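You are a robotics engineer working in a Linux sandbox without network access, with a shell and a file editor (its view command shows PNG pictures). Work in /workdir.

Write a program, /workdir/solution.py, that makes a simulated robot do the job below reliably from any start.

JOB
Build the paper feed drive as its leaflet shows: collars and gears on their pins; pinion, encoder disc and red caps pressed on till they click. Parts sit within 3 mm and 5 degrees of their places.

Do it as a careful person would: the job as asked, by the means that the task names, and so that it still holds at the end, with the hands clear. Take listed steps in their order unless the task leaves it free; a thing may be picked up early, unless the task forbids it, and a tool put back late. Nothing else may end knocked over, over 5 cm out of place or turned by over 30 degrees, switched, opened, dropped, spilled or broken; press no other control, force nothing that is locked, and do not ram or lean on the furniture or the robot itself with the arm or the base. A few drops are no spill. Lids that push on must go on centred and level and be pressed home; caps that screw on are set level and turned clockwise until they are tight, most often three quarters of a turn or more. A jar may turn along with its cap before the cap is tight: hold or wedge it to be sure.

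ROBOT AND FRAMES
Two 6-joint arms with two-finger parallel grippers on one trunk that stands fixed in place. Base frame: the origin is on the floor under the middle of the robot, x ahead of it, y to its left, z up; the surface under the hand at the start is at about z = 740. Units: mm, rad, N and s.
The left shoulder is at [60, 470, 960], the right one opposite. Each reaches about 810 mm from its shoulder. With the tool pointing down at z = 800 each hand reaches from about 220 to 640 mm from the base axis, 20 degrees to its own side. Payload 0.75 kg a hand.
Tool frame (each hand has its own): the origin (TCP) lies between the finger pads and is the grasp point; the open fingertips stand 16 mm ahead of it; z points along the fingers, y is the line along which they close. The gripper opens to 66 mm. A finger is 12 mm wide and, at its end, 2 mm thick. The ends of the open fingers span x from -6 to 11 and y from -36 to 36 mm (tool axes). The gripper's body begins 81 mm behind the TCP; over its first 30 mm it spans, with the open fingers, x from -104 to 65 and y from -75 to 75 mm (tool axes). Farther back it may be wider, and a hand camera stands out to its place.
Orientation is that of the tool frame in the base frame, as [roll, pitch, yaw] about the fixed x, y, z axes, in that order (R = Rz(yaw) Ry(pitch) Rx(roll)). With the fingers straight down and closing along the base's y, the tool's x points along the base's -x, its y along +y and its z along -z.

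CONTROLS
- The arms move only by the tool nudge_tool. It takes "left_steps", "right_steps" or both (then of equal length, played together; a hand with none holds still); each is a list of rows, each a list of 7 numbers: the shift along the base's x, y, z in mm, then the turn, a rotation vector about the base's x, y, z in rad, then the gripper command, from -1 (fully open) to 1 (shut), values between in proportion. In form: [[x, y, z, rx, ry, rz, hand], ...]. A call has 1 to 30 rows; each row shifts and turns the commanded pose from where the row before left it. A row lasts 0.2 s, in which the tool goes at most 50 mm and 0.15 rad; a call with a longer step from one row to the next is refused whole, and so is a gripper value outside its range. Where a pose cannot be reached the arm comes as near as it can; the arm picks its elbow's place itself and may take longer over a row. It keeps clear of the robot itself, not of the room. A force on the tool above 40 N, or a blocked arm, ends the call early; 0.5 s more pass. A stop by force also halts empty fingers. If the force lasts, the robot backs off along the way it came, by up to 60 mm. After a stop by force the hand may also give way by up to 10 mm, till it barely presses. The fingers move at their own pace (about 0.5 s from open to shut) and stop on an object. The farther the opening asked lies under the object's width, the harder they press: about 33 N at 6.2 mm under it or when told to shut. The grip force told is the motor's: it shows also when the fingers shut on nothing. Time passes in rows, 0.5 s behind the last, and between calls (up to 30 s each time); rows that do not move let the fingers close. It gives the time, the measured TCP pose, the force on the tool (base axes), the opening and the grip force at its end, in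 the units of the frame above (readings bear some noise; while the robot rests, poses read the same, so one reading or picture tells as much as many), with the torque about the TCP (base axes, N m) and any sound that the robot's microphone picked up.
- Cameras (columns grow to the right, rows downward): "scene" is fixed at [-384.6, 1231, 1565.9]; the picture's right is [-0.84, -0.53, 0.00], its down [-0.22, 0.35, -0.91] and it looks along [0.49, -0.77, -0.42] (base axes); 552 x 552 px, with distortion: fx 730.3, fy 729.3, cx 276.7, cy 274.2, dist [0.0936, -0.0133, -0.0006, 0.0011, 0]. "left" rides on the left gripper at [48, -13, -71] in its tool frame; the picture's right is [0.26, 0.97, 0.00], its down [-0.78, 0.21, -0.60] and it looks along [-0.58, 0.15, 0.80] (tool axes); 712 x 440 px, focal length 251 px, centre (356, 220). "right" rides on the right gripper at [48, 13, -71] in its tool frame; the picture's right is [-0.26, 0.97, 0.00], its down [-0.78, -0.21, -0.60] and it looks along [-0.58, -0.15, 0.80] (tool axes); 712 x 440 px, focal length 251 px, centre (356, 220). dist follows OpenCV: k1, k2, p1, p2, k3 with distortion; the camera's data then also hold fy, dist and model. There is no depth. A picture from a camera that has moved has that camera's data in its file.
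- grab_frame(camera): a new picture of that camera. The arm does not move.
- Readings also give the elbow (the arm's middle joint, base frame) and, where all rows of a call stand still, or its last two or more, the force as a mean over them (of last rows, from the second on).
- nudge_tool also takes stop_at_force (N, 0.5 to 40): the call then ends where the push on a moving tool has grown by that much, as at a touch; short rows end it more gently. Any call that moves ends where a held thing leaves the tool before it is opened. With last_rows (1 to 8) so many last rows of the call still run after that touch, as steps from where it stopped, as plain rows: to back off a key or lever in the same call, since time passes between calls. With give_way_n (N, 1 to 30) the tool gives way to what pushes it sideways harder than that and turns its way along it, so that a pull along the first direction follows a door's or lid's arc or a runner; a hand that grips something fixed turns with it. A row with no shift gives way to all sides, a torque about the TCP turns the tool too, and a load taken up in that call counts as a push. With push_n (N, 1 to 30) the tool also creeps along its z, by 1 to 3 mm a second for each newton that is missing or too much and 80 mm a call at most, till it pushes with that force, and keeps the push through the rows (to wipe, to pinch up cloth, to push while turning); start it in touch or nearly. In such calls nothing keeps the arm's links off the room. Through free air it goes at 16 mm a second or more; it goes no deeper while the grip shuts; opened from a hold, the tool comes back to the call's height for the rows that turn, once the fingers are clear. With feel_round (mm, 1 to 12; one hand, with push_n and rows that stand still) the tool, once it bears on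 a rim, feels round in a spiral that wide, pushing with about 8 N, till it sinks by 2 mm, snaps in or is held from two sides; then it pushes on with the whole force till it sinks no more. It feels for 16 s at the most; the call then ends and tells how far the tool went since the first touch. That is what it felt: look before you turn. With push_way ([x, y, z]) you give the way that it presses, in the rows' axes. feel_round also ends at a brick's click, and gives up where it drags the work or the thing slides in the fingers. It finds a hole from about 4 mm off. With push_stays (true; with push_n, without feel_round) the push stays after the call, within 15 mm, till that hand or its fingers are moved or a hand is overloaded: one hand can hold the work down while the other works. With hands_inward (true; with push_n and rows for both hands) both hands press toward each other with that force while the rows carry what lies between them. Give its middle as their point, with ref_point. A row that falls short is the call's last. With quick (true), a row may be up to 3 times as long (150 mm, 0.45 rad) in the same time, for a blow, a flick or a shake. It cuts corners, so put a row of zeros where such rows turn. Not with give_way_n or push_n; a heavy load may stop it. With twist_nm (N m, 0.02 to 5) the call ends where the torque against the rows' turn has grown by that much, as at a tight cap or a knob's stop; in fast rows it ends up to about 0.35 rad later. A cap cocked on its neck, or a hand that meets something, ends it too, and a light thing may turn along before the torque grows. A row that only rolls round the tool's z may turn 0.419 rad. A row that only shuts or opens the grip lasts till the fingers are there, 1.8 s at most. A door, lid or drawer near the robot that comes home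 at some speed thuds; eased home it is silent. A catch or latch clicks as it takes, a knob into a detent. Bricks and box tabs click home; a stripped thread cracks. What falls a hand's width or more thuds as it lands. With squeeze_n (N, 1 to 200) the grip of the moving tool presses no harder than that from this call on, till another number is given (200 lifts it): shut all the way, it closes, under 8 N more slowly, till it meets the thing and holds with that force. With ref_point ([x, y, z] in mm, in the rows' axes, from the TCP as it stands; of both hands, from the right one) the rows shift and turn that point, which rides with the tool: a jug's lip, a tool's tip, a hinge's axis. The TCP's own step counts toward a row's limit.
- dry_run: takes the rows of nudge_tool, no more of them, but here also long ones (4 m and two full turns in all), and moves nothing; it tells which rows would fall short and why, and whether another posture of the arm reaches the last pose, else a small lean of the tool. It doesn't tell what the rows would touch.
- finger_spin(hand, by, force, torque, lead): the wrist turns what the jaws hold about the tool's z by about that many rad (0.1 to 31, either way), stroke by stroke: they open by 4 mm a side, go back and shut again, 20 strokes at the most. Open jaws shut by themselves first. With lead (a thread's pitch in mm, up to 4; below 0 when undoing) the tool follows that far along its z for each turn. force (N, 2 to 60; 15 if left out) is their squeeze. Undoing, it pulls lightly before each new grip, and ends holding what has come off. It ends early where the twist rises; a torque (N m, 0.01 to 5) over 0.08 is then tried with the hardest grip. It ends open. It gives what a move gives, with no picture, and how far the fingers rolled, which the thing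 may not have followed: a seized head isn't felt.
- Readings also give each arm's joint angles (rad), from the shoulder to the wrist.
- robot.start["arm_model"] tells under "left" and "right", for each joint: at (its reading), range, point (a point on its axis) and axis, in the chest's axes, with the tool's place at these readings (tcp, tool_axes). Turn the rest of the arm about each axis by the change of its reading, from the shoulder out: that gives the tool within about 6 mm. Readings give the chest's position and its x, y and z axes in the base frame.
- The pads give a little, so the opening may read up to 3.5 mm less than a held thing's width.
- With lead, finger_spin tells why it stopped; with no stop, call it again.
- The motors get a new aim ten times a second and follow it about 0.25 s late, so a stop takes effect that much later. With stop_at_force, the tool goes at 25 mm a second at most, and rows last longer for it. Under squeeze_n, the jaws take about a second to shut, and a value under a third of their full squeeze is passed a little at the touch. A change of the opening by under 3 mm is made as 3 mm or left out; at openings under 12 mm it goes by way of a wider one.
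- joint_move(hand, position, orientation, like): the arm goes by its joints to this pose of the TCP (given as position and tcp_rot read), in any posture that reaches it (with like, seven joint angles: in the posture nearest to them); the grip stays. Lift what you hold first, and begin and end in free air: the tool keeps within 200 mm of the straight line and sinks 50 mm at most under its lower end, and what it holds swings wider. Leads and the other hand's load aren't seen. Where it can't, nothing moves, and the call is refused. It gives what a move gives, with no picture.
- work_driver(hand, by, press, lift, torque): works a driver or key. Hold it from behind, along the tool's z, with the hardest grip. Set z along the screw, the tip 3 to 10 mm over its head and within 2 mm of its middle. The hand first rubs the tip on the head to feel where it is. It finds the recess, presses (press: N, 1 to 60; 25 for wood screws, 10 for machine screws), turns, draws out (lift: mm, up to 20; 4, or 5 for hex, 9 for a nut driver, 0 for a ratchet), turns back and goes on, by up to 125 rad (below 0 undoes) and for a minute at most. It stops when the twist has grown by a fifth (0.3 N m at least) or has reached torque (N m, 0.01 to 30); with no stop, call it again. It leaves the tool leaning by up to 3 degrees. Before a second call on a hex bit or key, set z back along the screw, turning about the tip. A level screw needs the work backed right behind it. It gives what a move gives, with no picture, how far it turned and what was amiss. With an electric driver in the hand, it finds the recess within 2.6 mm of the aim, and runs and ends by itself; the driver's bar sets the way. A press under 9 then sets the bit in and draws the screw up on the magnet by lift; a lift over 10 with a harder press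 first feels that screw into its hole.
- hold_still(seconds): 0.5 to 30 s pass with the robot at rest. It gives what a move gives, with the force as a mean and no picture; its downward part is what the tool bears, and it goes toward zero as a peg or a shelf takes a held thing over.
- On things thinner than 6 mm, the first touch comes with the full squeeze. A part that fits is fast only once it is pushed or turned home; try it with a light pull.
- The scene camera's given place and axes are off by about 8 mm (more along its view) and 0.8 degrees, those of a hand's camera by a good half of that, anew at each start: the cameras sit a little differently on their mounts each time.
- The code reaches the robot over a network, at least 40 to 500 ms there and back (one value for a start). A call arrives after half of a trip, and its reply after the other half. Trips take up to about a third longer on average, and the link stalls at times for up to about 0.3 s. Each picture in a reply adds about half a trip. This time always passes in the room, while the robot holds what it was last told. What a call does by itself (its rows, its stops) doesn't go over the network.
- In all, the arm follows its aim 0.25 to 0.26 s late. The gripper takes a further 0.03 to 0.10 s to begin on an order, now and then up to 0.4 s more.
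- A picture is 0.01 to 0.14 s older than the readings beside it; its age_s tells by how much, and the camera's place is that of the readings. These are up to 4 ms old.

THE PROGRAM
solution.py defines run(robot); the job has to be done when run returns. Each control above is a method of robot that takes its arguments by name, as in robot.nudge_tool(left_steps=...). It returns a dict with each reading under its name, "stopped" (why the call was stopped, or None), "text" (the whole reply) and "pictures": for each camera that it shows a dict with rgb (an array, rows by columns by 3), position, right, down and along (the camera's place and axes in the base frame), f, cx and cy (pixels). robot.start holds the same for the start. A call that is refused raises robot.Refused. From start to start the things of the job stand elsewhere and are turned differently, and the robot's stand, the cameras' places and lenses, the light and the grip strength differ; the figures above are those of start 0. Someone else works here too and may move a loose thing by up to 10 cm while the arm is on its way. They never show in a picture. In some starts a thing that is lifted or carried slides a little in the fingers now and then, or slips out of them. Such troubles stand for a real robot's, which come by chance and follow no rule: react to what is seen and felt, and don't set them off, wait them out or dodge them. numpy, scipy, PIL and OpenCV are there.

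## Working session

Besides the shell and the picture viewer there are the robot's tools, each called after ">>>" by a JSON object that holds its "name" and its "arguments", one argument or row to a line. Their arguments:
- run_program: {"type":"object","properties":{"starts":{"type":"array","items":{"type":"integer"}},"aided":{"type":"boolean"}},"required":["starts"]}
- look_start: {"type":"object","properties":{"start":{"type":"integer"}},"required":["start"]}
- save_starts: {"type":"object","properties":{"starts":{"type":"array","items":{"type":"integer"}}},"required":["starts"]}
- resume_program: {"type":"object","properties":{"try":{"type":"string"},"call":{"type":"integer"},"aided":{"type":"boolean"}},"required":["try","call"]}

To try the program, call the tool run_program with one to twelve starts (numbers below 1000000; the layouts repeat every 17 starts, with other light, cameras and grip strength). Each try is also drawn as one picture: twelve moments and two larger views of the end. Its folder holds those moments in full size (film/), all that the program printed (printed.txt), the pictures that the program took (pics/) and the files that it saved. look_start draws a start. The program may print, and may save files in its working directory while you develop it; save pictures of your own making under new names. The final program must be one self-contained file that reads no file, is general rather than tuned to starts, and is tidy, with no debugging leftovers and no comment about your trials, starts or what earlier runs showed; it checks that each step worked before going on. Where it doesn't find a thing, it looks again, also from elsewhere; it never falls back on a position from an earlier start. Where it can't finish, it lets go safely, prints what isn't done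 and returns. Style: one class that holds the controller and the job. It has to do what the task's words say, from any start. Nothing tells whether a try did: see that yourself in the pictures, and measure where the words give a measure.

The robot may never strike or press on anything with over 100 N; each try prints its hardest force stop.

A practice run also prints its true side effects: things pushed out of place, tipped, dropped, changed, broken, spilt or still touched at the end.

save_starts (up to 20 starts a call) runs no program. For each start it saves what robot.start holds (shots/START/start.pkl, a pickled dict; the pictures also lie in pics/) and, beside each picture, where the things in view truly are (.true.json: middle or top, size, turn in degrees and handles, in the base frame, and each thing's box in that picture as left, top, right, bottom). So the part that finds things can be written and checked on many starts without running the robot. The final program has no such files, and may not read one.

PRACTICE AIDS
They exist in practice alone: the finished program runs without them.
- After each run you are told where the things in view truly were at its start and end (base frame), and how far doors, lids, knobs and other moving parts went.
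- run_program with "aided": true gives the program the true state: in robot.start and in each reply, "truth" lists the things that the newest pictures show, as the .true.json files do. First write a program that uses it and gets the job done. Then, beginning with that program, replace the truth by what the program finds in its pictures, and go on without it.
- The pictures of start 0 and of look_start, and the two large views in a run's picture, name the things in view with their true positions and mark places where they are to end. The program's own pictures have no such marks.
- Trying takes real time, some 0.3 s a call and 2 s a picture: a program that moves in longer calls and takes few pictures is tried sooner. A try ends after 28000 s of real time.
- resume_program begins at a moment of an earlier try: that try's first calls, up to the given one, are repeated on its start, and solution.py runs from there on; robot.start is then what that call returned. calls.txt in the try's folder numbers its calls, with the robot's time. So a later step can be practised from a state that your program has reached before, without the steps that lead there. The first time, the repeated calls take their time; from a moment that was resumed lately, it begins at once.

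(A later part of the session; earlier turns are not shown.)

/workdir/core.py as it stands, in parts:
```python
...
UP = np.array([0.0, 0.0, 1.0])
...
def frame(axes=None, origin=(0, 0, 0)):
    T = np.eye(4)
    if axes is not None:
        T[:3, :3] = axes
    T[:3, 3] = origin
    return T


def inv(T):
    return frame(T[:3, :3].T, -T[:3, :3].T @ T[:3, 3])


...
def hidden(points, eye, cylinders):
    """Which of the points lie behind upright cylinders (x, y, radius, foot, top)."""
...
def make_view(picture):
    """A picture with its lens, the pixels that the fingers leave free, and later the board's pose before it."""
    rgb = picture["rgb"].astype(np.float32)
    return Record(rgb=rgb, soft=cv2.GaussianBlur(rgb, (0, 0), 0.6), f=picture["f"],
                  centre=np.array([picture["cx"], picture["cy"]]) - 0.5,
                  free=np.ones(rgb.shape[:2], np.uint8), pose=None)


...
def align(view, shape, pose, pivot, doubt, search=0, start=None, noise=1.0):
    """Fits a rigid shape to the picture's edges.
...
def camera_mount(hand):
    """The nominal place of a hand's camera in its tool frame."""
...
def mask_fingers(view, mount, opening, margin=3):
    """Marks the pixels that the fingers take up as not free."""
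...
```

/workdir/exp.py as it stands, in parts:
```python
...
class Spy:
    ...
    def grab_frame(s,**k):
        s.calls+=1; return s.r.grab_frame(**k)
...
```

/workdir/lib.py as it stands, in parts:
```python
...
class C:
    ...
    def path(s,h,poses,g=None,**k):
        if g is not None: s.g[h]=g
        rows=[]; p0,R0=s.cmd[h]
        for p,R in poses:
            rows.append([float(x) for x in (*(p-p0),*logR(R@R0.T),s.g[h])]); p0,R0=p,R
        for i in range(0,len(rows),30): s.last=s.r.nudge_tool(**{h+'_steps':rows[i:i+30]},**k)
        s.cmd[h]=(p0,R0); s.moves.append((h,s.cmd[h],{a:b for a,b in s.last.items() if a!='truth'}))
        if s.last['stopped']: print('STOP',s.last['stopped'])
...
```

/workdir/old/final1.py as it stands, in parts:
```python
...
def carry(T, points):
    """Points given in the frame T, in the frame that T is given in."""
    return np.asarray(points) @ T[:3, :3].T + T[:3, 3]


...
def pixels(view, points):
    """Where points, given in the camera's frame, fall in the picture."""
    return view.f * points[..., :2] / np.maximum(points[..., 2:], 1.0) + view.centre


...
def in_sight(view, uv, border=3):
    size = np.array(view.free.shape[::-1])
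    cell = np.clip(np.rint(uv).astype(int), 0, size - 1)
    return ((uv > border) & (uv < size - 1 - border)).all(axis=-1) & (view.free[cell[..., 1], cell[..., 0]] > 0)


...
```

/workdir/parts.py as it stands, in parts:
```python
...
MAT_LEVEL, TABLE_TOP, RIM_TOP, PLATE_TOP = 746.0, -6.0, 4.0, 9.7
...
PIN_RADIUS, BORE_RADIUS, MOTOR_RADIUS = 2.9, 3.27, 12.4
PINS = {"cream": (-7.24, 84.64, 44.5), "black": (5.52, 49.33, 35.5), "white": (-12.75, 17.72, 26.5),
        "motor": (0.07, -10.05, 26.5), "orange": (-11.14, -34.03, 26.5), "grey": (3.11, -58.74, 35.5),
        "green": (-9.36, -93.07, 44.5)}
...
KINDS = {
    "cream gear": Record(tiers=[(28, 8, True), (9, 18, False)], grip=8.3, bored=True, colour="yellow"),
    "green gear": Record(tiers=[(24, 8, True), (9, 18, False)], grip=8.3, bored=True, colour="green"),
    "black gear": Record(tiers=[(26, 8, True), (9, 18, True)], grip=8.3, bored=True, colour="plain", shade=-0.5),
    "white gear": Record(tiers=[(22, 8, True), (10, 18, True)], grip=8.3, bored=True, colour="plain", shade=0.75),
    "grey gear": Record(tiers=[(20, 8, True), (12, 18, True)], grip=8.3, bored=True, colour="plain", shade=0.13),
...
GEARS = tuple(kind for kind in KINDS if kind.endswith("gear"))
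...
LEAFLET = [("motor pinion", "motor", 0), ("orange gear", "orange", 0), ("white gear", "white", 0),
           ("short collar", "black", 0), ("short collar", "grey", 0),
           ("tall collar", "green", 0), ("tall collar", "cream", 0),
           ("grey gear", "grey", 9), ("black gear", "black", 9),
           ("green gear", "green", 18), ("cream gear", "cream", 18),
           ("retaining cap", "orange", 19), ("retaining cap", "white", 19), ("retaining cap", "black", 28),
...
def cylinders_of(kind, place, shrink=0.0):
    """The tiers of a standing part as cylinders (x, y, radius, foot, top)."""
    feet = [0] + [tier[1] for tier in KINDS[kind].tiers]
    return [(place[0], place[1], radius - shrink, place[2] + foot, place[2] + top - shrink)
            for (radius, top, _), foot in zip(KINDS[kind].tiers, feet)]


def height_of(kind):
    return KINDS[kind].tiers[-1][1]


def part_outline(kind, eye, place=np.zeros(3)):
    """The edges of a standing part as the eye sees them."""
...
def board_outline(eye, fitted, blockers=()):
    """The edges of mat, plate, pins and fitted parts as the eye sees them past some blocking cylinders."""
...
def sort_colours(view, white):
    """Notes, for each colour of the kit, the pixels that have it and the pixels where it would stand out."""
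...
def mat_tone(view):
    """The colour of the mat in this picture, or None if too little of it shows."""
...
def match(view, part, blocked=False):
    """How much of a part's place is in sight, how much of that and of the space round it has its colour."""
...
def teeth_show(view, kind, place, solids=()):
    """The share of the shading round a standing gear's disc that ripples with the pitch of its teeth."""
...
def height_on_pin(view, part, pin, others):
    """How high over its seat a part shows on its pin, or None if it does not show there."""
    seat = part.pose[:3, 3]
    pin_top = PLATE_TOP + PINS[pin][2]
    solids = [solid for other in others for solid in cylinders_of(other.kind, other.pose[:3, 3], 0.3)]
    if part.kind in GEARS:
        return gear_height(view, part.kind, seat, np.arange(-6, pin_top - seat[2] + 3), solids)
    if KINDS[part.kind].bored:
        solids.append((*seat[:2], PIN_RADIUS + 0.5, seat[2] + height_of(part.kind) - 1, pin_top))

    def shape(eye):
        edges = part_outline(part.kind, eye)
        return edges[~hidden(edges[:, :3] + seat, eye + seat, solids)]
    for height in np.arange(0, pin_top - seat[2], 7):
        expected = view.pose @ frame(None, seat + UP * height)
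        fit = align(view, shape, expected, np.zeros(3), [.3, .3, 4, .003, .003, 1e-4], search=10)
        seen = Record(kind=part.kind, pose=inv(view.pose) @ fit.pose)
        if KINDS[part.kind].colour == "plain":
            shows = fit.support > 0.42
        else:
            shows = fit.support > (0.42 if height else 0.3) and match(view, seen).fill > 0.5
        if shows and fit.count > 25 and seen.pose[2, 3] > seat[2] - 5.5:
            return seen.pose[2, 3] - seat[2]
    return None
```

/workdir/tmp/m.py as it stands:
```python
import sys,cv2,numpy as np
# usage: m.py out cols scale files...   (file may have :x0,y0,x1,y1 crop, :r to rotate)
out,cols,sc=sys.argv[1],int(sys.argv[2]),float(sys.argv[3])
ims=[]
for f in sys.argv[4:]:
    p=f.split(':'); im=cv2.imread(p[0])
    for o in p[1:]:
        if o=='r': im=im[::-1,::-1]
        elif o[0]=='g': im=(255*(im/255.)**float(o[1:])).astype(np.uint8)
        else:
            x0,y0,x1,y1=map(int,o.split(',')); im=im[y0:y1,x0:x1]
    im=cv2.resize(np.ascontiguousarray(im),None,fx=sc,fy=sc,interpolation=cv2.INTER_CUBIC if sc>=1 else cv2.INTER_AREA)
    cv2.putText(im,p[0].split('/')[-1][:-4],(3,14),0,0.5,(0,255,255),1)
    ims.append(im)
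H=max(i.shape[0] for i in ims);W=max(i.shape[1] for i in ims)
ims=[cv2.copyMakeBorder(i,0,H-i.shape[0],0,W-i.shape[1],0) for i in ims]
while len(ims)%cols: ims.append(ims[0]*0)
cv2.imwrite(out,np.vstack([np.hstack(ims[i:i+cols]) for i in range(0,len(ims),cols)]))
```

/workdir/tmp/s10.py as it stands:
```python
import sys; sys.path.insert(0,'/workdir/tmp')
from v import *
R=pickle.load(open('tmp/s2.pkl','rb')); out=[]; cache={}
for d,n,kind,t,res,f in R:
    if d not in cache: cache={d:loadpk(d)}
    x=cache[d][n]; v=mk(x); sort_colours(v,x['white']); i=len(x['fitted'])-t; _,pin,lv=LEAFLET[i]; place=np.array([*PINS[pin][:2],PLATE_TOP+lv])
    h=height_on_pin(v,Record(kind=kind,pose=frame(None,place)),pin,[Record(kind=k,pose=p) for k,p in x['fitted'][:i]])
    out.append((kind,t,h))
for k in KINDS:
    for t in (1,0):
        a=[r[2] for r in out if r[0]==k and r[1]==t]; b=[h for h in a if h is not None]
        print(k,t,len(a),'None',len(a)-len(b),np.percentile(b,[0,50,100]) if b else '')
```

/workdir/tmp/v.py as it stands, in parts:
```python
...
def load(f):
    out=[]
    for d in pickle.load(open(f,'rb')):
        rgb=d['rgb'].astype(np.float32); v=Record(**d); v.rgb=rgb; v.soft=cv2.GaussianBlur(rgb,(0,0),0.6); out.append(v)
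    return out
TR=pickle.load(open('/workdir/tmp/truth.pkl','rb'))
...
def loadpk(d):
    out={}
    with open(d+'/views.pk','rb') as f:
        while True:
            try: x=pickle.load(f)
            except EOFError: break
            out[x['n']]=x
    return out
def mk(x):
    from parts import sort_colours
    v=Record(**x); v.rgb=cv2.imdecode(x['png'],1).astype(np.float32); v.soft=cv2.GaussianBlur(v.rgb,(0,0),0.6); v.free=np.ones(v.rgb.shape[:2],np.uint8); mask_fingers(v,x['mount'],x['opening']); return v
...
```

```bash
cd /workdir && cat > tmp/f14.py <<'E'
import sys; sys.path.insert(0,'/workdir/tmp')
from v import *
import json
np.set_printoptions(precision=2,suppress=True,linewidth=170)
def view_of(d,name,guess=None):
    j=json.load(open(f'{d}/pics/{name}.json')); rgb=cv2.imread(f'{d}/pics/{name}.png')[...,::-1]
    v=make_view(dict(rgb=rgb,f=j['f'],cx=j['cx'],cy=j['cy'])); cam=frame(np.c_[j['right'],j['down'],j['along']],j['position'])
    U,_,V=np.linalg.svd(cam[:3,:3]); cam[:3,:3]=U@V
    return v,cam
if __name__=='__main__':
    d='runs/035_start52014'; ims=[]
    for name,op in (('083_right',22),('103_right',14),('107_right',14)):
        v,cam=view_of(d,name); mask_fingers(v,camera_mount('right'),op)
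        pose=inv(cam)@frame(None,TR[11][0]*[1,1,0]+[0,0,746]) 
        seat=np.array([*PINS['motor'][:2],PLATE_TOP]); part=Record(kind='motor pinion',pose=frame(None,seat))
        best=None
        for s in (80,50,36):
          for k in (1,1.5,2.5):
            f=align(v,lambda eye:board_outline(eye,[part]),pose,np.zeros(3),np.array([8,8,8,.04,.04,.04])*k,search=s)
            f=align(v,lambda eye:board_outline(eye,[part]),f.pose,np.zeros(3),np.array([3,3,3,.01,.01,.01]),search=8)
            if best is None or f.support>best.support: best=f
        v.pose=best.pose; white=mat_tone(v)-[0,.36,0]; sort_colours(v,white)
        print(name,best.support,best.count,height_on_pin(v,part,'motor',[]))
        solids=[(*seat[:2],PIN_RADIUS+.5,seat[2]+17,PLATE_TOP+26.5)]
        def shape(eye):
            e=part_outline(part.kind,eye); return e[~hidden(e[:,:3]+seat,eye+seat,solids)]
        for h in (0,7,14,21):
            fit=align(v,shape,v.pose@frame(None,seat+UP*h),np.zeros(3),[.3,.3,4,.003,.003,1e-4],search=10)
            seen=Record(kind=part.kind,pose=inv(v.pose)@fit.pose); m=match(v,seen)
            print('  ',h,round(fit.support,2),fit.count,round(seen.pose[2,3]-seat[2],1),round(m.fill,2),round(m.spill,2))
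        pickle.dump(v,open(f'tmp/f14_{name}.pkl','wb'))
E
python3 tmp/f14.py; sed -n 1,60p dbg.py
```

```text
083_right 0.6827222526071716 344 0.672493651170516
   0 0.58 27 0.7 0.78 0.0
   7 0.64 27 1.1 0.78 0.0
   14 0.64 27 1.5 0.78 0.0
   21 0.46 26 18.0 0.44 0.1
103_right 0.7107196468592551 342 None
   0 0.61 25 0.1 0.79 0.0
   7 0.65 25 0.4 0.78 0.0
   14 0.72 25 0.9 0.78 0.0
   21 0.49 26 17.0 0.45 0.1
107_right 0.7872645680317998 360 None
   0 0.49 25 -1.5 0.92 0.0
   7 0.57 25 -1.3 0.92 0.0
   14 0.48 25 18.2 0.35 0.17
   21 0.48 25 18.4 0.35 0.17
import cv2,numpy as np,pickle
from core import *
np.set_printoptions(precision=2,suppress=True,linewidth=170)
def canvas(view,sc=2,gamma=0.7):
    im=(255*(view.rgb[:,:,::-1]/255)**gamma).astype(np.uint8)
    im=im.copy(); im[view.free==0]=(im[view.free==0]*0.6+[40,0,40]).astype(np.uint8)
    return cv2.resize(im,None,fx=sc,fy=sc,interpolation=cv2.INTER_CUBIC)
def dots(im,uv,col,sc=2,r=1):
    for p in uv:
        if np.all(np.abs(p)<3000): cv2.circle(im,tuple(np.rint(((p+0.5)*sc-0.5)*8).astype(int)),int(r*8),col,-1,cv2.LINE_AA,3)
def show_fit(im,fit,sc=2):
    if fit.count:
        dots(im,fit.scan.uv[fit.agree>0.3],(0,255,0),sc); dots(im,fit.scan.uv[fit.agree<=0.3],(0,0,255),sc)
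def grid(ims,cols,out):
    H=max(i.shape[0] for i in ims);W=max(i.shape[1] for i in ims)
    ims=[cv2.copyMakeBorder(i,0,H-i.shape[0],0,W-i.shape[1],0) for i in ims]
    while len(ims)%cols: ims.append(ims[0]*0)
    cv2.imwrite(out,np.vstack([np.hstack(ims[i:i+cols]) for i in range(0,len(ims),cols)]))
def nominal(s):
    al=unit(np.array([-0.5765,0.1525*s,0.8027])); r=np.array([0.2563*s,0.9666,0]); r=unit(r-al*(r@al))
    return frame(np.array([r,np.cross(al,r),al]).T,[48,-13.*s,-71.5])
def given(P): return frame(np.array([P['right'],P['down'],P['along']]).T,P['position'])
def plot(series,w=400,h=230,lines=False,title=''):
    im=np.full((h,w,3),255,np.uint8); X=np.concatenate([s[0] for s in series]); Y=np.concatenate([s[1] for s in series])
    x0,x1,y0,y1=X.min(),X.max()+1e-9,Y.min(),Y.max()+1e-9
    f=lambda x,y:np.c_[35+(np.asarray(x)-x0)/(x1-x0)*(w-42),h-18-(np.asarray(y)-y0)/(y1-y0)*(h-26)]
    def ticks(a,b):
        s=10**np.floor(np.log10((b-a)/4)); s*=min([1,2,5,10],key=lambda k:abs((b-a)/(k*s)-6)); return np.arange(np.ceil(a/s),b/s)*s
    for t in ticks(x0,x1): p=f([t,t],[y0,y1]).astype(int); cv2.line(im,p[0],p[1],(220,)*3); cv2.putText(im,f'{t:g}',(p[0,0]-8,h-4),0,.35,0)
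    for t in ticks(y0,y1): p=f([x0,x1],[t,t]).astype(int); cv2.line(im,p[0],p[1],(220,)*3); cv2.putText(im,f'{t:g}',(1,p[0,1]+3),0,.35,0)
    for (x,y),c in zip(series,[(200,60,0),(0,60,230),(0,160,0),(160,0,160)]*3):
        p=f(x,y); dots(im,p,c,1,1.8)
        if lines: cv2.polylines(im,[p.astype(np.int32)],False,c,1,cv2.LINE_AA)
    cv2.putText(im,title,(40,12),0,.4,0); return im
```

```bash
cd /workdir; cat runs/035_start52016/printed.txt; ls runs/035_start52016 runs/035_start52016/film; ls runs/035_start52016/pics/*.png | tail -42 | xargs -n1 basename | tr '\n' ' '; tail -150 runs/035_start52016/calls.txt | awk '{printf "%s:%s:%s ", $1,$2,substr($4,1,1)}'
```

```text
runs/035_start52016:
calls.txt
film
film.png
pics
printed.txt
solution.py

runs/035_start52016/film:
00_0s.png
01_39s.png
02_69s.png
03_114s.png
04_147s.png
05_213s.png
06_269s.png
07_380s.png
08_472s.png
09_652s.png
10_769s.png
11_899s.png
339_left.png 344_left.png 346_left.png 358_left.png 360_left.png 362_left.png 366_left.png 368_left.png 382_left.png 384_left.png 386_left.png 390_left.png 392_left.png 402_left.png 405_right.png 407_right.png 412_right.png 414_right.png 425_right.png 428_left.png 430_left.png 434_left.png 438_left.png 448_left.png 450_left.png 452_left.png 456_left.png 459_left.png 465_left.png 467_left.png 469_left.png 473_left.png 475_left.png 487_left.png 489_left.png 491_left.png 495_left.png 498_left.png 503_left.png 516_left.png 518_left.png 533_left.png 334:621.3:n 335:623.5:n 336:626.5:n 337:626.7:g 338:632.8:n 339:633.0:g 340:635.4:n 341:635.6:g 342:637.6:n 343:639.1:n 344:640.2:n 345:640.3:g 346:646.5:n 347:646.7:g 348:648.6:n 349:650.5:n 350:652.2:n 351:654.0:n 352:655.3:n 353:656.7:n 354:658.6:n 355:661.6:n 356:661.8:g 357:666.9:n 358:671.0:n 359:671.2:g 360:673.6:n 361:673.8:g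 362:676.0:n 363:677.5:n 364:678.9:n 365:680.0:n 366:680.1:g 367:686.0:n 368:686.2:g 369:688.2:n 370:689.7:n 371:691.6:n 372:693.7:n 373:695.1:n 374:696.6:n 375:697.7:n 376:699.5:n 377:702.6:n 378:702.8:g 379:708.2:n 380:712.9:n 381:713.0:g 382:715.4:n 383:715.6:g 384:717.6:n 385:719.0:n 386:720.1:n 387:720.3:g 388:727.2:n 389:728.5:n 390:728.6:g 391:730.6:n 392:732.0:n 393:733.9:n 394:735.6:n 395:737.7:n 396:739.2:n 397:740.2:n 398:742.1:n 399:745.2:n 400:745.4:g 401:754.4:n 402:754.6:g 403:757.0:n 404:757.1:g 405:759.4:n 406:760.8:n 407:761.9:n 408:762.0:g 409:768.8:n 410:768.9:g 411:771.1:n 412:773.0:n 413:774.9:n 414:776.8:n 415:778.8:n 416:779.0:g 417:782.8:n 418:782.9:g 419:785.1:n 420:785.3:g 421:787.5:n 422:788.9:n 423:790.0:n 424:790.4:g 425:795.2:n 426:795.4:g 427:797.3:n 428:799.2:n 429:800.9:n 430:802.8:n 431:804.2:n 432:805.7:n 433:807.2:n 434:808.7:n 435:810.5:n 436:813.6:n 437:813.8:g 438:819.6:n 439:819.8:g 440:822.1:n 441:822.2:g 442:824.3:n 443:825.8:n 444:826.9:n 445:827.0:g 446:834.1:n 447:835.2:n 448:835.4:g 449:837.3:n 450:839.4:n 451:841.0:n 452:842.7:n 453:842.9:g 454:844.6:n 455:846.0:n 456:847.5:n 457:849.1:n 458:851.0:n 459:852.7:n 460:854.5:n 461:855.8:n 462:857.2:n 463:859.1:n 464:862.2:n 465:862.4:g 466:865.8:n 467:866.0:g 468:867.9:n 469:869.4:n 470:870.9:n 471:872.4:n 472:873.4:n 473:875.1:n 474:876.8:n 475:878.2:n 476:882.1:n 477:886.2:n 478:887.7:n 479:889.2:n 480:891.0:n 481:894.1:n 482:894.4:g 483:899.4:n 
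```

```bash
cd /workdir && P=runs/035_start52016/pics; python3 tmp/m.py tmp/a.png 2 1 $P/358_left.png $P/368_left.png $P/382_left.png $P/402_left.png $P/465_left.png $P/533_left.png
```

```text
(no output)
```

View /workdir/tmp/a.png

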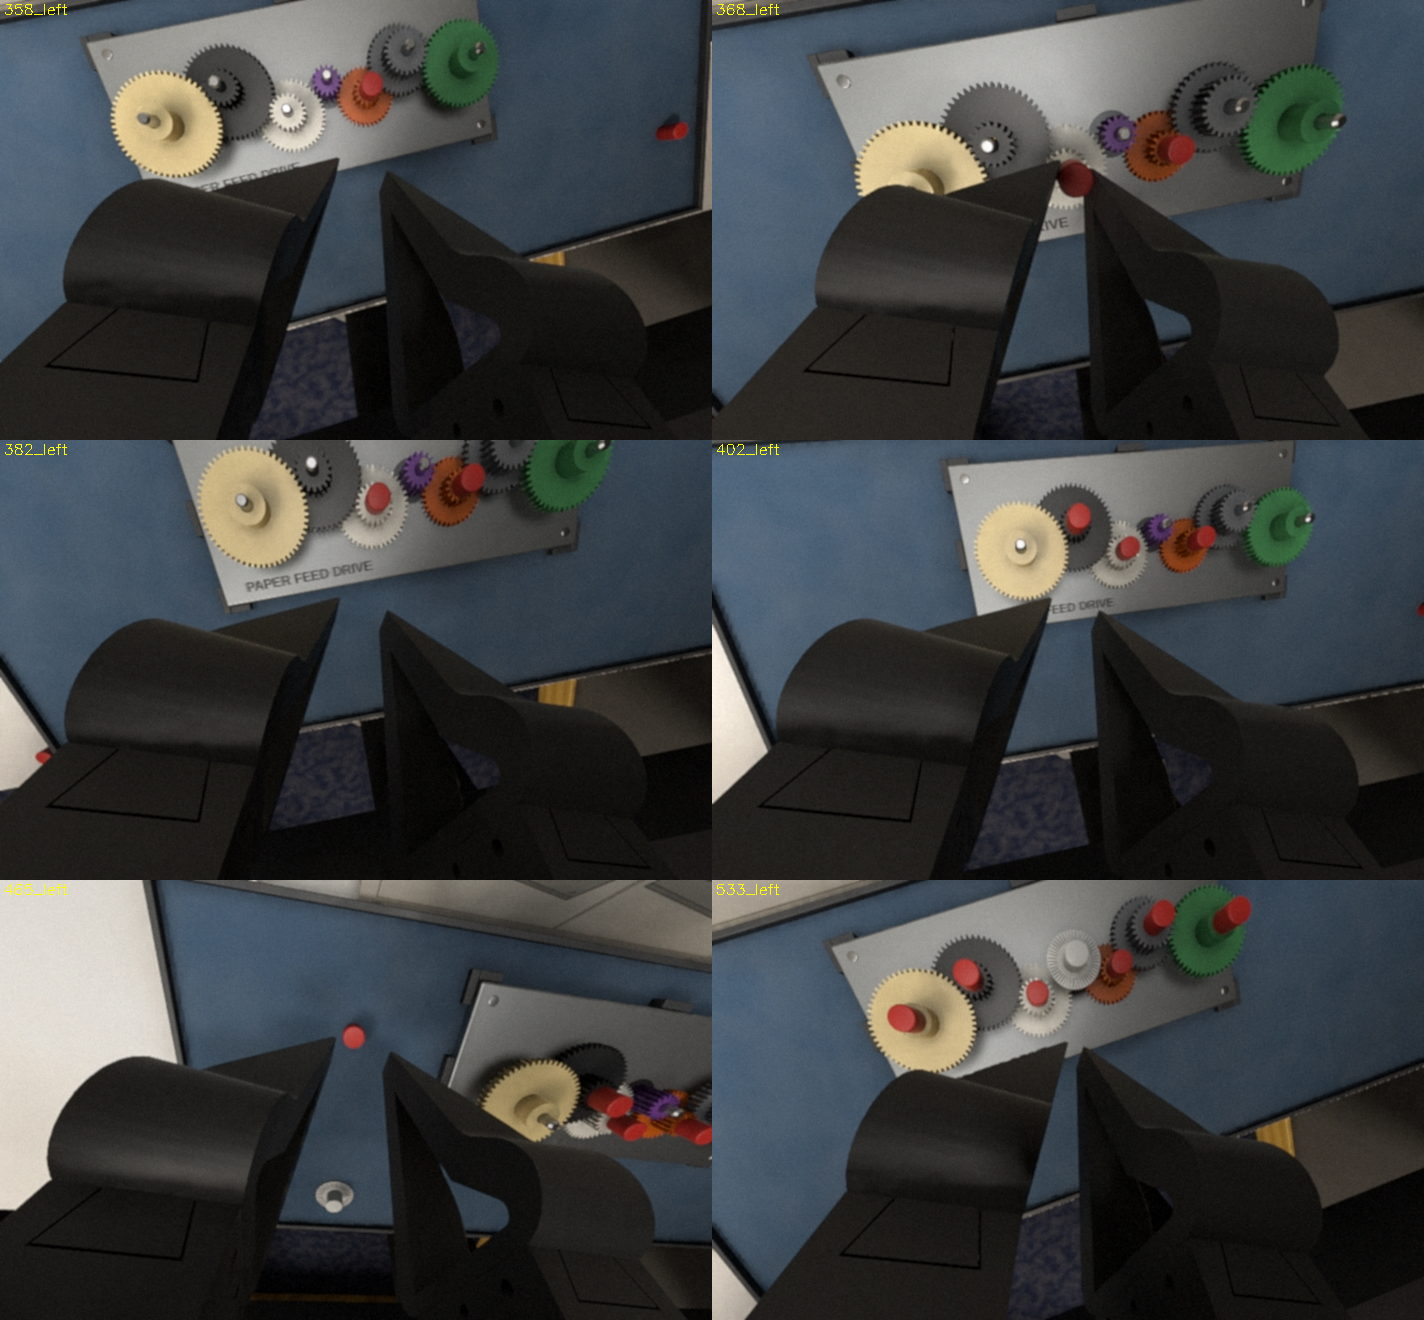

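```bash
cd /workdir && cat > tmp/capz.py <<'E'
import sys; sys.path.insert(0,'/workdir/tmp')
from v import *
from collections import defaultdict
Z=defaultdict(list)
for d in sorted(glob.glob('runs/02[3-79]_*')):
    try: V=loadpk(d)
    except Exception: continue
    st=int(d.split('start')[1]); o=TR[st%17][0]
    seq=defaultdict(list)
    for n,x in V.items():
        for t in x['truth'] or []:
            if t['name'] in ('retaining cap','encoder disc','motor pinion'):
                c=np.array(t['centre']); p=c[:2]-o[:2]
                for pin,(px,py,h) in PINS.items():
                    if np.hypot(p[0]-px,p[1]-py)<2.5 and any(k==t['name'] and np.hypot(*(P[:2,3]-[px,py]))<1 for k,P in x['fitted']):
                        seq[t['name'],pin].append(c[2])
    for k,s in seq.items(): Z[k].append(s[-1])
for k,s in Z.items(): print(k,len(s),sorted(np.round(s,1))[:3],np.median(s),sorted(np.round(s,1))[-6:])
E
python3 tmp/capz.py; cat tmp/s2.py 2>/dev/null | head -30; python3 tmp/s10.py
```

```text
('motor pinion', 'motor') 43 [np.float64(765.0), np.float64(765.0), np.float64(765.0)] 765.0 [np.float64(765.0), np.float64(765.0), np.float64(765.0), np.float64(765.0), np.float64(765.0), np.float64(765.0)]
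('retaining cap', 'orange') 25 [np.float64(781.0), np.float64(781.0), np.float64(781.0)] 781.0 [np.float64(781.0), np.float64(781.0), np.float64(781.0), np.float64(781.0), np.float64(781.0), np.float64(781.0)]
('retaining cap', 'white') 22 [np.float64(781.0), np.float64(781.0), np.float64(781.0)] 781.0 [np.float64(781.0), np.float64(781.0), np.float64(781.0), np.float64(781.0), np.float64(781.0), np.float64(781.0)]
('retaining cap', 'black') 23 [np.float64(790.0), np.float64(790.0), np.float64(790.0)] 790.0 [np.float64(790.0), np.float64(790.0), np.float64(790.0), np.float64(790.0), np.float64(790.0), np.float64(790.0)]
('retaining cap', 'grey') 17 [np.float64(790.0), np.float64(790.0), np.float64(790.0)] 790.0 [np.float64(790.0), np.float64(790.0), np.float64(790.0), np.float64(790.0), np.float64(790.0), np.float64(790.0)]
('retaining cap', 'cream') 24 [np.float64(799.0), np.float64(799.0), np.float64(799.0)] 799.0 [np.float64(799.0), np.float64(799.0), np.float64(799.0), np.float64(799.0), np.float64(799.0), np.float64(799.0)]
('encoder disc', 'motor') 31 [np.float64(781.0), np.float64(781.0), np.float64(781.0)] 781.0 [np.float64(781.0), np.float64(781.0), np.float64(781.0), np.float64(781.0), np.float64(781.0), np.float64(782.0)]
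('retaining cap', 'green') 20 [np.float64(799.0), np.float64(799.0), np.float64(799.0)] 799.0 [np.float64(799.0), np.float64(799.0), np.float64(799.0), np.float64(799.0), np.float64(799.0), np.float64(799.0)]
import sys; sys.path.insert(0,'/workdir/tmp')
from v import *
import re
from collections import defaultdict
def fit_on(view,kind,place,pin,others,height=0):
    solids=[s for k,p in others for s in cylinders_of(k,p[:3,3]-place,0.3)]
    if KINDS[kind].bored: solids.append((0,0,PIN_RADIUS+0.5,height_of(kind)-1,PLATE_TOP+PINS[pin][2]-place[2]))
    def shape(eye):
        e=part_outline(kind,eye); return e[~hidden(e[:,:3],eye,solids)]
    fit=align(view,shape,view.pose@frame(None,place+UP*height),np.zeros(3),[.3,.3,4,.003,.003,1e-4],10)
    pose=inv(view.pose)@fit.pose
    return fit.support,fit.count,pose[2,3]-place[2],match(view,Record(kind=kind,pose=pose)).fill
R=[]
for d in sorted(glob.glob('runs/027_*')+glob.glob('runs/024_*')):
    D=loadpk(d); last=None; ins=[]
    for l in open(d+'/out.txt'):
        m=re.match(r'\s+look#(\d+)',l)
        if m: last=int(m[1])
        if 'SEATED' in l: ins.append((last,l.split()[-2]))
    for n,res in ins:
        x=D[n]; v=mk(x); sort_colours(v,x['white']); i=len(x['fitted'])-1; kind,pin,lv=LEAFLET[i]
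        place=np.array([*PINS[pin][:2],PLATE_TOP+lv])
        R.append((d,n,kind,1,res,fit_on(v,kind,place,pin,x['fitted'][:-1])))
        if i+1<len(LEAFLET):
            kind,pin,lv=LEAFLET[i+1]; place=np.array([*PINS[pin][:2],PLATE_TOP+lv])
            R.append((d,n,kind,0,'',fit_on(v,kind,place,pin,x['fitted'])))
pickle.dump(R,open('tmp/s2.pkl','wb'))
for k in KINDS:
    for t in (1,0):
        a=np.array([r[5] for r in R if r[2]==k and r[3]==t and r[5][1]>25])
cream gear 1 19 None 0 [-0.84 -0.06  1.18]
cream gear 0 19 None 19 
green gear 1 19 None 0 [-0.67 -0.2   0.91]
green gear 0 19 None 19 
black gear 1 19 None 0 [-1.33 -0.28  0.4 ]
black gear 0 20 None 20 
white gear 1 23 None 0 [-0.73  0.33  1.5 ]
white gear 0 23 None 23 
grey gear 1 20 None 0 [-1.04  0.06  0.83]
grey gear 0 20 None 20 
orange gear 1 23 None 0 [-2.72 -1.16 -0.25]
orange gear 0 37 None 37 
motor pinion 1 37 None 0 [-0.77  0.5   2.09]
motor pinion 0 0 None 0 
tall collar 1 42 None 0 [-1.36 -0.02  2.12]
tall collar 0 44 None 44 
short collar 1 44 None 0 [-1.32  0.05  1.8 ]
short collar 0 45 None 45 
retaining cap 1 114 None 0 [-0.92 -0.01  1.12]
retaining cap 0 115 None 115 
encoder disc 1 33 None 0 [-0.25  0.48  2.08]
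encoder disc 0 18 None 18 
```

```bash
cd /workdir && cp solution.py old/final1_copy.py && cat > solution.py <<'E'
def run(robot):
    print([l for l in robot.start['text'].split('\n') if not l.startswith(('right','chest','truth'))])
    for cam in ('left','scene'):
        r=robot.grab_frame(camera=cam)
        print([t for t in r.get('truth') or [] if t['name'] in('retaining cap','white gear')])
E
```

```text
(no output)
```

>>> {"name": "resume_program", "arguments": {
  "try": "035_start52016",
  "call": 373,
  "aided": true
}}

```text
start 52016: the program ran to its end; ended at 696 s after 2 calls; force stops 0; side effects: gt cap3 is still touched; picture: runs/036_start52016/film.png
truly, at the start (base frame, mm): white gear middle [313.0, -77.0, 755.0], turned -92.0 degrees; black gear middle [370.0, -160.0, 755.0], turned -90.0 degrees; short collar middle [411.0, 308.0, 750.0], turned 158.0 degrees; cream gear middle [450.0, 210.0, 755.0], turned -90.0 degrees; tall collar middle [517.0, 257.0, 749.0], turned 47.0 degrees; orange gear middle [289.0, -176.0, 755.0], turned -62.0 degrees; grey gear middle [462.0, 285.0, 755.0], turned -90.0 degrees; short collar middle [289.0, 303.0, 750.0], turned -133.0 degrees; green gear middle [457.0, -238.0, 755.0], turned -90.0 degrees; tall collar middle [346.0, 64.0, 755.0], turned -137.0 degrees; motor pinion middle [372.0, 190.0, 755.0], turned -90.0 degrees; encoder disc middle [300.0, 220.0, 753.0], turned 96.0 degrees; retaining cap middle [291.0, 175.0, 752.0], turned 29.0 degrees; retaining cap middle [327.0, 150.0, 752.0], turned 162.0 degrees; retaining cap middle [279.0, 337.0, 746.0], turned -109.0 degrees; retaining cap middle [336.0, -253.0, 752.0], turned 50.0 degrees
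truly, at the end (base frame, mm): white gear middle [412.0, 48.0, 765.0], turned -3.0 degrees; black gear middle [430.0, 79.0, 774.0], turned -12.0 degrees; cream gear middle [417.0, 115.0, 783.0], turned -116.0 degrees; tall collar middle [417.0, 114.0, 765.0], turned 35.0 degrees; orange gear middle [413.0, -3.0, 765.0], turned 43.0 degrees; grey gear middle [428.0, -28.0, 774.0], turned -148.0 degrees; green gear middle [415.0, -63.0, 783.0], turned -49.0 degrees; tall collar middle [415.0, -62.0, 765.0], turned -165.0 degrees; motor pinion middle [424.0, 20.0, 765.0], turned -132.0 degrees; encoder disc middle [300.0, 220.0, 753.0], turned 96.0 degrees; retaining cap middle [291.0, 175.0, 752.0], turned 29.0 degrees; retaining cap middle [430.0, 79.0, 790.0], turned 86.0 degrees; retaining cap middle [279.0, 337.0, 746.0], turned -109.0 degrees; retaining cap middle [427.0, -28.0, 790.0], turned 114.0 degrees; retaining cap middle [413.0, -4.0, 781.0], turned 35.0 degrees; retaining cap middle [412.0, 48.0, 782.0], turned -133.0 degrees
['time: 695.1', 'left_position: [369.8, 402.8, 947.9]', 'left_tcp_rot: [-3.124, -0.365, 0.229]', 'left_force: [1.5, -0.2, -0.1]', 'left_mean force: [1.12, -0.73, -0.91]', 'left_moment: [-0.04, -0.05, -0.04]', 'left_grip_width: 18.7', 'left_grip_force: 0.1', 'left_joint angles: [0.344, -0.241, 0.0, 2.264, -0.284, 0.838, -2.405]', 'left_elbow: [47.0, 475.0, 1265.9]', 'heard: snap']
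[{'name': 'white gear', 'centre': [412.0, 48.0, 765.0], 'size': [43.0, 43.0, 18.0], 'yaw': -3.0, 'tilt': 0, 'foot_top_z': [756.0, 774.0]}, {'name': 'retaining cap', 'centre': [291.0, 175.0, 752.0], 'size': [13.0, 13.0, 12.0], 'yaw': 29.0, 'tilt': 0, 'foot_top_z': [746.0, 758.0]}, {'name': 'retaining cap', 'centre': [430.0, 79.0, 790.0], 'size': [13.0, 13.0, 12.0], 'yaw': 86.0, 'tilt': 0, 'foot_top_z': [784.0, 796.0]}, {'name': 'retaining cap', 'centre': [279.0, 337.0, 746.0], 'size': [13.0, 13.0, 12.0], 'yaw': -109.0, 'tilt': 0, 'foot_top_z': [740.0, 752.0]}, {'name': 'retaining cap', 'centre': [427.0, -28.0, 790.0], 'size': [13.0, 13.0, 12.0], 'yaw': 114.0, 'tilt': 1, 'foot_top_z': [783.0, 796.0]}]
[{'name': 'white gear', 'centre': [412.0, 48.0, 765.0], 'size': [43.0, 43.0, 18.0], 'yaw': -3.0, 'tilt': 0, 'foot_top_z': [756.0, 774.0]}, {'name': 'retaining cap', 'centre': [291.0, 175.0, 752.0], 'size': [13.0, 13.0, 12.0], 'yaw': 29.0, 'tilt': 0, 'foot_top_z': [746.0, 758.0]}, {'name': 'retaining cap', 'centre': [430.0, 79.0, 790.0], 'size': [13.0, 13.0, 12.0], 'yaw': 86.0, 'tilt': 0, 'foot_top_z': [784.0, 796.0]}, {'name': 'retaining cap', 'centre': [279.0, 337.0, 746.0], 'size': [13.0, 13.0, 12.0], 'yaw': -109.0, 'tilt': 0, 'foot_top_z': [740.0, 752.0]}, {'name': 'retaining cap', 'centre': [427.0, -28.0, 790.0], 'size': [13.0, 13.0, 12.0], 'yaw': 113.0, 'tilt': 1, 'foot_top_z': [783.0, 796.0]}, {'name': 'retaining cap', 'centre': [413.0, -4.0, 781.0], 'size': [13.0, 13.0, 12.0], 'yaw': 35.0, 'tilt': 0, 'foot_top_z': [775.0, 787.0]}, {'name': 'retaining cap', 'centre': [412.0, 48.0, 782.0], 'size': [13.0, 13.0, 12.0], 'yaw': -133.0, 'tilt': 0, 'foot_top_z': [776.0, 788.0]}]
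```

```bash
cd /workdir && sed -n 300,358p runs/035_start52016/calls.txt | awk '{printf "%s:%s:%s ", $1,$2,substr($4,1,1)}'; cat > solution.py <<'E'
def run(robot):
    print([l for l in robot.start['text'].split('\n') if not l.startswith(('right','chest','truth'))])
    r=robot.grab_frame(camera='scene')
    print([t for t in r.get('truth') or [] if t['name'] in('retaining cap',) and t['centre'][2]>770])
    r=robot.grab_frame(camera='left')
    print([t for t in r.get('truth') or [] if t['name'] in('retaining cap',) and t['centre'][2]>770])
E
```

```text
300:563.6:n 301:563.8:g 302:569.2:n 303:569.3:g 304:571.3:n 305:572.9:n 306:574.8:n 307:576.4:n 308:578.5:n 309:580.0:n 310:581.5:n 311:583.0:n 312:584.8:n 313:587.9:n 314:588.1:g 315:592.4:n 316:592.5:g 317:595.1:n 318:595.3:g 319:597.3:n 320:598.8:n 321:599.9:n 322:600.1:g 323:604.6:n 324:604.8:g 325:606.7:n 326:608.3:n 327:609.7:n 328:611.2:n 329:613.1:n 330:615.0:n 331:616.5:n 332:618.0:n 333:619.5:n 334:621.3:n 335:623.5:n 336:626.5:n 337:626.7:g 338:632.8:n 339:633.0:g 340:635.4:n 341:635.6:g 342:637.6:n 343:639.1:n 344:640.2:n 345:640.3:g 346:646.5:n 347:646.7:g 348:648.6:n 349:650.5:n 350:652.2:n 351:654.0:n 352:655.3:n 353:656.7:n 354:658.6:n 355:661.6:n 356:661.8:g 357:666.9:n 358:671.0:n 
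```

>>> {"name": "resume_program", "arguments": {
  "try": "035_start52016",
  "call": 332,
  "aided": true
}}

```text
start 52016: the program ran to its end; ended at 619 s after 2 calls; force stops 0; side effects: gt a1 is still touched; gt cap5 is still touched; picture: runs/037_start52016/film.png
truly, at the start (base frame, mm): white gear middle [313.0, -77.0, 755.0], turned -92.0 degrees; black gear middle [370.0, -160.0, 755.0], turned -90.0 degrees; short collar middle [411.0, 308.0, 750.0], turned 158.0 degrees; cream gear middle [450.0, 210.0, 755.0], turned -90.0 degrees; tall collar middle [517.0, 257.0, 749.0], turned 47.0 degrees; orange gear middle [289.0, -176.0, 755.0], turned -62.0 degrees; grey gear middle [462.0, 285.0, 755.0], turned -90.0 degrees; short collar middle [289.0, 303.0, 750.0], turned -133.0 degrees; green gear middle [457.0, -238.0, 755.0], turned -90.0 degrees; tall collar middle [346.0, 64.0, 755.0], turned -137.0 degrees; motor pinion middle [372.0, 190.0, 755.0], turned -90.0 degrees; encoder disc middle [300.0, 220.0, 753.0], turned 96.0 degrees; retaining cap middle [291.0, 175.0, 752.0], turned 29.0 degrees; retaining cap middle [327.0, 150.0, 752.0], turned 162.0 degrees; retaining cap middle [279.0, 337.0, 746.0], turned -109.0 degrees; retaining cap middle [336.0, -253.0, 752.0], turned 50.0 degrees
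truly, at the end (base frame, mm): white gear middle [412.0, 48.0, 765.0], turned -3.0 degrees; black gear middle [430.0, 80.0, 774.0], turned -12.0 degrees; cream gear middle [417.0, 115.0, 783.0], turned -116.0 degrees; tall collar middle [418.0, 114.0, 765.0], turned 35.0 degrees; orange gear middle [414.0, -3.0, 765.0], turned 43.0 degrees; grey gear middle [428.0, -28.0, 774.0], turned -148.0 degrees; green gear middle [415.0, -63.0, 783.0], turned -49.0 degrees; tall collar middle [416.0, -62.0, 765.0], turned -165.0 degrees; motor pinion middle [425.0, 21.0, 765.0], turned -132.0 degrees; encoder disc middle [300.0, 220.0, 753.0], turned 96.0 degrees; retaining cap middle [291.0, 175.0, 752.0], turned 29.0 degrees; retaining cap middle [327.0, 150.0, 752.0], turned 162.0 degrees; retaining cap middle [279.0, 337.0, 746.0], turned -109.0 degrees; retaining cap middle [336.0, -253.0, 752.0], turned 50.0 degrees; retaining cap middle [413.0, -3.0, 781.0], turned 35.0 degrees; retaining cap middle [411.0, 48.0, 781.0], turned -133.0 degrees
['time: 618.0', 'left_position: [403.6, 51.2, 789.7]', 'left_tcp_rot: [-3.121, -0.344, -0.45]', 'left_force: [5.2, -6.6, 17.9]', 'left_mean force: [4.96, -7.35, 16.45]', 'left_moment: [0.11, 0.22, 0.07]', 'left_grip_width: 11.7', 'left_grip_force: 31.2', 'left_joint angles: [0.949, 0.698, 0.0, 1.489, -0.29, 0.679, -2.436]', 'left_elbow: [199.0, 276.0, 1150.9]', "left joints allow a turn about the tool's z of: [0.524, -5.411]", 'heard: snap']
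[]
[{'name': 'retaining cap', 'centre': [413.0, -3.0, 781.0], 'size': [13.0, 13.0, 12.0], 'yaw': 35.0, 'tilt': 0, 'foot_top_z': [775.0, 787.0]}, {'name': 'retaining cap', 'centre': [411.0, 48.0, 781.0], 'size': [13.0, 13.0, 12.0], 'yaw': -133.0, 'tilt': 1, 'foot_top_z': [775.0, 787.0]}]
```

>>> {"name": "resume_program", "arguments": {
  "try": "035_start52016",
  "call": 333,
  "aided": true
}}

```text
start 52016: the program ran to its end; ended at 620 s after 2 calls; force stops 0; side effects: gt cap5 is still touched; picture: runs/038_start52016/film.png
truly, at the start (base frame, mm): white gear middle [313.0, -77.0, 755.0], turned -92.0 degrees; black gear middle [370.0, -160.0, 755.0], turned -90.0 degrees; short collar middle [411.0, 308.0, 750.0], turned 158.0 degrees; cream gear middle [450.0, 210.0, 755.0], turned -90.0 degrees; tall collar middle [517.0, 257.0, 749.0], turned 47.0 degrees; orange gear middle [289.0, -176.0, 755.0], turned -62.0 degrees; grey gear middle [462.0, 285.0, 755.0], turned -90.0 degrees; short collar middle [289.0, 303.0, 750.0], turned -133.0 degrees; green gear middle [457.0, -238.0, 755.0], turned -90.0 degrees; tall collar middle [346.0, 64.0, 755.0], turned -137.0 degrees; motor pinion middle [372.0, 190.0, 755.0], turned -90.0 degrees; encoder disc middle [300.0, 220.0, 753.0], turned 96.0 degrees; retaining cap middle [291.0, 175.0, 752.0], turned 29.0 degrees; retaining cap middle [327.0, 150.0, 752.0], turned 162.0 degrees; retaining cap middle [279.0, 337.0, 746.0], turned -109.0 degrees; retaining cap middle [336.0, -253.0, 752.0], turned 50.0 degrees
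truly, at the end (base frame, mm): white gear middle [412.0, 48.0, 765.0], turned -3.0 degrees; black gear middle [430.0, 80.0, 774.0], turned -12.0 degrees; cream gear middle [417.0, 115.0, 783.0], turned -116.0 degrees; tall collar middle [418.0, 114.0, 765.0], turned 35.0 degrees; orange gear middle [414.0, -3.0, 765.0], turned 43.0 degrees; grey gear middle [428.0, -28.0, 774.0], turned -148.0 degrees; green gear middle [415.0, -63.0, 783.0], turned -49.0 degrees; tall collar middle [416.0, -62.0, 765.0], turned -165.0 degrees; motor pinion middle [425.0, 21.0, 765.0], turned -132.0 degrees; encoder disc middle [300.0, 220.0, 753.0], turned 96.0 degrees; retaining cap middle [291.0, 175.0, 752.0], turned 29.0 degrees; retaining cap middle [327.0, 150.0, 752.0], turned 162.0 degrees; retaining cap middle [279.0, 337.0, 746.0], turned -109.0 degrees; retaining cap middle [336.0, -253.0, 752.0], turned 50.0 degrees; retaining cap middle [413.0, -3.0, 781.0], turned 35.0 degrees; retaining cap middle [412.0, 48.0, 782.0], turned -133.0 degrees
['time: 619.5', 'left_position: [403.4, 51.0, 789.8]', 'left_tcp_rot: [-3.121, -0.344, -0.449]', 'left_force: [-3.5, 5.8, -2.2]', 'left_moment: [-0.2, -0.09, -0.13]', 'left_grip_width: 11.7', 'left_grip_force: 30.5', 'left_joint angles: [0.951, 0.698, 0.0, 1.489, -0.291, 0.679, -2.435]', 'left_elbow: [199.0, 275.9, 1151.1]', "left joints allow a turn about the tool's z of: [0.524, -5.411]"]
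[{'name': 'retaining cap', 'centre': [413.0, -3.0, 781.0], 'size': [13.0, 13.0, 12.0], 'yaw': 35.0, 'tilt': 0, 'foot_top_z': [775.0, 787.0]}, {'name': 'retaining cap', 'centre': [412.0, 48.0, 782.0], 'size': [13.0, 13.0, 12.0], 'yaw': -133.0, 'tilt': 1, 'foot_top_z': [776.0, 788.0]}]
[{'name': 'retaining cap', 'centre': [413.0, -3.0, 781.0], 'size': [13.0, 13.0, 12.0], 'yaw': 35.0, 'tilt': 0, 'foot_top_z': [775.0, 787.0]}, {'name': 'retaining cap', 'centre': [412.0, 48.0, 782.0], 'size': [13.0, 13.0, 12.0], 'yaw': -133.0, 'tilt': 1, 'foot_top_z': [776.0, 788.0]}]
```

```bash
cd /workdir && cp old/final1.py solution.py && cat > tmp/s11.py <<'E'
import sys; sys.path.insert(0,'/workdir/tmp')
from v import *
import re
from multiprocessing import Pool
def fit_on(view,kind,place,pin,others):
    solids=[s for k,p in others for s in cylinders_of(k,p[:3,3],0.3)]
    if KINDS[kind].bored: solids.append((*place[:2],PIN_RADIUS+0.5,place[2]+height_of(kind)-1,PLATE_TOP+PINS[pin][2]))
    def shape(eye):
        e=part_outline(kind,eye); return e[~hidden(e[:,:3]+place,eye+place,solids)]
    if kind in GEARS:
        hs=np.arange(-6,PLATE_TOP+PINS[pin][2]-place[2]+3); sh=[teeth_show(view,kind,place+UP*h,solids[:-1]) for h in hs]; return max(sh),0,hs[np.argmax(sh)],0
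    fit=align(view,shape,view.pose@frame(None,place),np.zeros(3),[.3,.3,4,.003,.003,1e-4],10)
    pose=inv(view.pose)@fit.pose
    return fit.support,fit.count,pose[2,3]-place[2],match(view,Record(kind=kind,pose=pose)).fill
def one(d):
    R=[]
    try: D=loadpk(d)
    except Exception: return R
    last=None; ins=[]
    for l in open(d+'/out.txt'):
        m=re.match(r'\s+look#(\d+)',l)
        if m: last=int(m[1])
        if 'SEATED' in l: ins.append((last,l.split()[-2]))
    for n,res in ins:
        x=D[n]; v=mk(x); sort_colours(v,x['white']); i=len(x['fitted'])-1
        for t,j in ((1,i),(0,i+1)):
            if j<len(LEAFLET):
                kind,pin,lv=LEAFLET[j]; place=np.array([*PINS[pin][:2],PLATE_TOP+lv])
                h=height_on_pin(v,Record(kind=kind,pose=frame(None,place)),pin,[Record(kind=k,pose=p) for k,p in x['fitted'][:j]])
                R.append((d,n,kind,t,h,fit_on(v,kind,place,pin,x['fitted'][:j])))
    # the empty motor pin, seen from above it
    for n,x in D.items():
        if not x['fitted'] and x['load'] is None and n<16:
            v=mk(x); sort_colours(v,x['white']); place=np.array([*PINS['motor'][:2],PLATE_TOP])
            if in_sight(v,pixels(v,carry(v.pose,place))[None])[0] and np.any(x['white']):
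                R.append((d,n,'motor pinion',0,height_on_pin(v,Record(kind='motor pinion',pose=frame(None,place)),'motor',[]),fit_on(v,'motor pinion',place,'motor',[])))
    return R
if __name__=='__main__':
    cv2.setNumThreads(1)
    ds=sorted(sum([glob.glob(f'runs/{p}_*') for p in sys.argv[1:]],[]))
    with Pool(4) as p: R=sum(p.map(one,ds),[])
    pickle.dump(R,open('tmp/s11.pkl','wb'))
    for k in KINDS:
        for t in (1,0):
            r=[x for x in R if x[2]==k and x[3]==t]; a=np.array([x[5] for x in r]); b=[x[4] for x in r if x[4] is not None]
            if len(r): print(k,t,len(r),'shown',len(b),np.percentile(b,[0,100]) if b else '','sup',np.percentile(a[:,0],[0,5,100]),'cnt',np.percentile(a[:,1],[0,5,100]),'fill',np.percentile(a[:,3],[0,5,100]))
E
nproc; sed -i 's/fit.count > 25 and seen/fit.count > 12 and seen/' parts.py; time OMP_NUM_THREADS=1 python3 tmp/s11.py 027 028 030 033
```

```text
2
cream gear 1 44 shown 44 [-0.77  1.31] sup [0.62 0.69 0.94] cnt [0. 0. 0.] fill [0. 0. 0.]
cream gear 0 44 shown 0  sup [0.02 0.04 0.12] cnt [0. 0. 0.] fill [0. 0. 0.]
green gear 1 44 shown 44 [-1.21  1.63] sup [0.68 0.75 0.83] cnt [0. 0. 0.] fill [0. 0. 0.]
green gear 0 44 shown 0  sup [0.   0.   0.19] cnt [0. 0. 0.] fill [0. 0. 0.]
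black gear 1 44 shown 44 [-2.18  0.61] sup [0.64 0.7  0.86] cnt [0. 0. 0.] fill [0. 0. 0.]
black gear 0 45 shown 0  sup [0.  0.  0.1] cnt [0. 0. 0.] fill [0. 0. 0.]
white gear 1 48 shown 48 [-0.94  1.41] sup [0.73 0.79 0.94] cnt [0. 0. 0.] fill [0. 0. 0.]
white gear 0 48 shown 0  sup [0.03 0.03 0.09] cnt [0. 0. 0.] fill [0. 0. 0.]
grey gear 1 45 shown 45 [-1.26  0.99] sup [0.66 0.72 0.84] cnt [0. 0. 0.] fill [0. 0. 0.]
grey gear 0 45 shown 0  sup [0.04 0.05 0.14] cnt [0. 0. 0.] fill [0. 0. 0.]
orange gear 1 48 shown 48 [-2.02 -0.11] sup [0.61 0.67 0.79] cnt [0. 0. 0.] fill [0. 0. 0.]
orange gear 0 96 shown 0  sup [0.04 0.05 0.14] cnt [0. 0. 0.] fill [0. 0. 0.]
motor pinion 1 96 shown 96 [-0.7   2.29] sup [0.44 0.48 0.74] cnt [26. 27. 30.] fill [0.72 0.77 0.9 ]
motor pinion 0 325 shown 0  sup [0.   0.07 0.62] cnt [ 0. 12. 37.] fill [0. 0. 0.]
tall collar 1 92 shown 92 [-1.53  1.58] sup [0.85 0.91 1.17] cnt [32. 44. 47.] fill [0.73 0.75 0.87]
tall collar 0 94 shown 8 [36.17 44.51] sup [0.   0.   0.46] cnt [ 0.  0. 49.] fill [0.   0.   0.08]
short collar 1 94 shown 94 [-1.38  1.8 ] sup [0.69 0.84 1.11] cnt [32. 43. 48.] fill [0.62 0.73 0.91]
short collar 0 95 shown 0  sup [0.   0.   0.41] cnt [ 0.  0. 48.] fill [0.   0.   0.44]
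retaining cap 1 266 shown 266 [-1.18  0.94] sup [0.7  0.8  0.98] cnt [28. 46. 49.] fill [0.62 0.66 1.  ]
retaining cap 0 266 shown 0  sup [0.   0.06 0.57] cnt [ 0.   31.25 51.  ] fill [0.   0.   0.05]
encoder disc 1 88 shown 88 [-0.26  2.39] sup [0.49 0.55 0.74] cnt [108. 109. 115.] fill [0. 0. 0.]
encoder disc 0 44 shown 0  sup [0.16 0.2  0.37] cnt [108.   110.15 118.  ] fill [0. 0. 0.]
real	1m19.426s
user	2m26.104s
sys	0m9.499s
```

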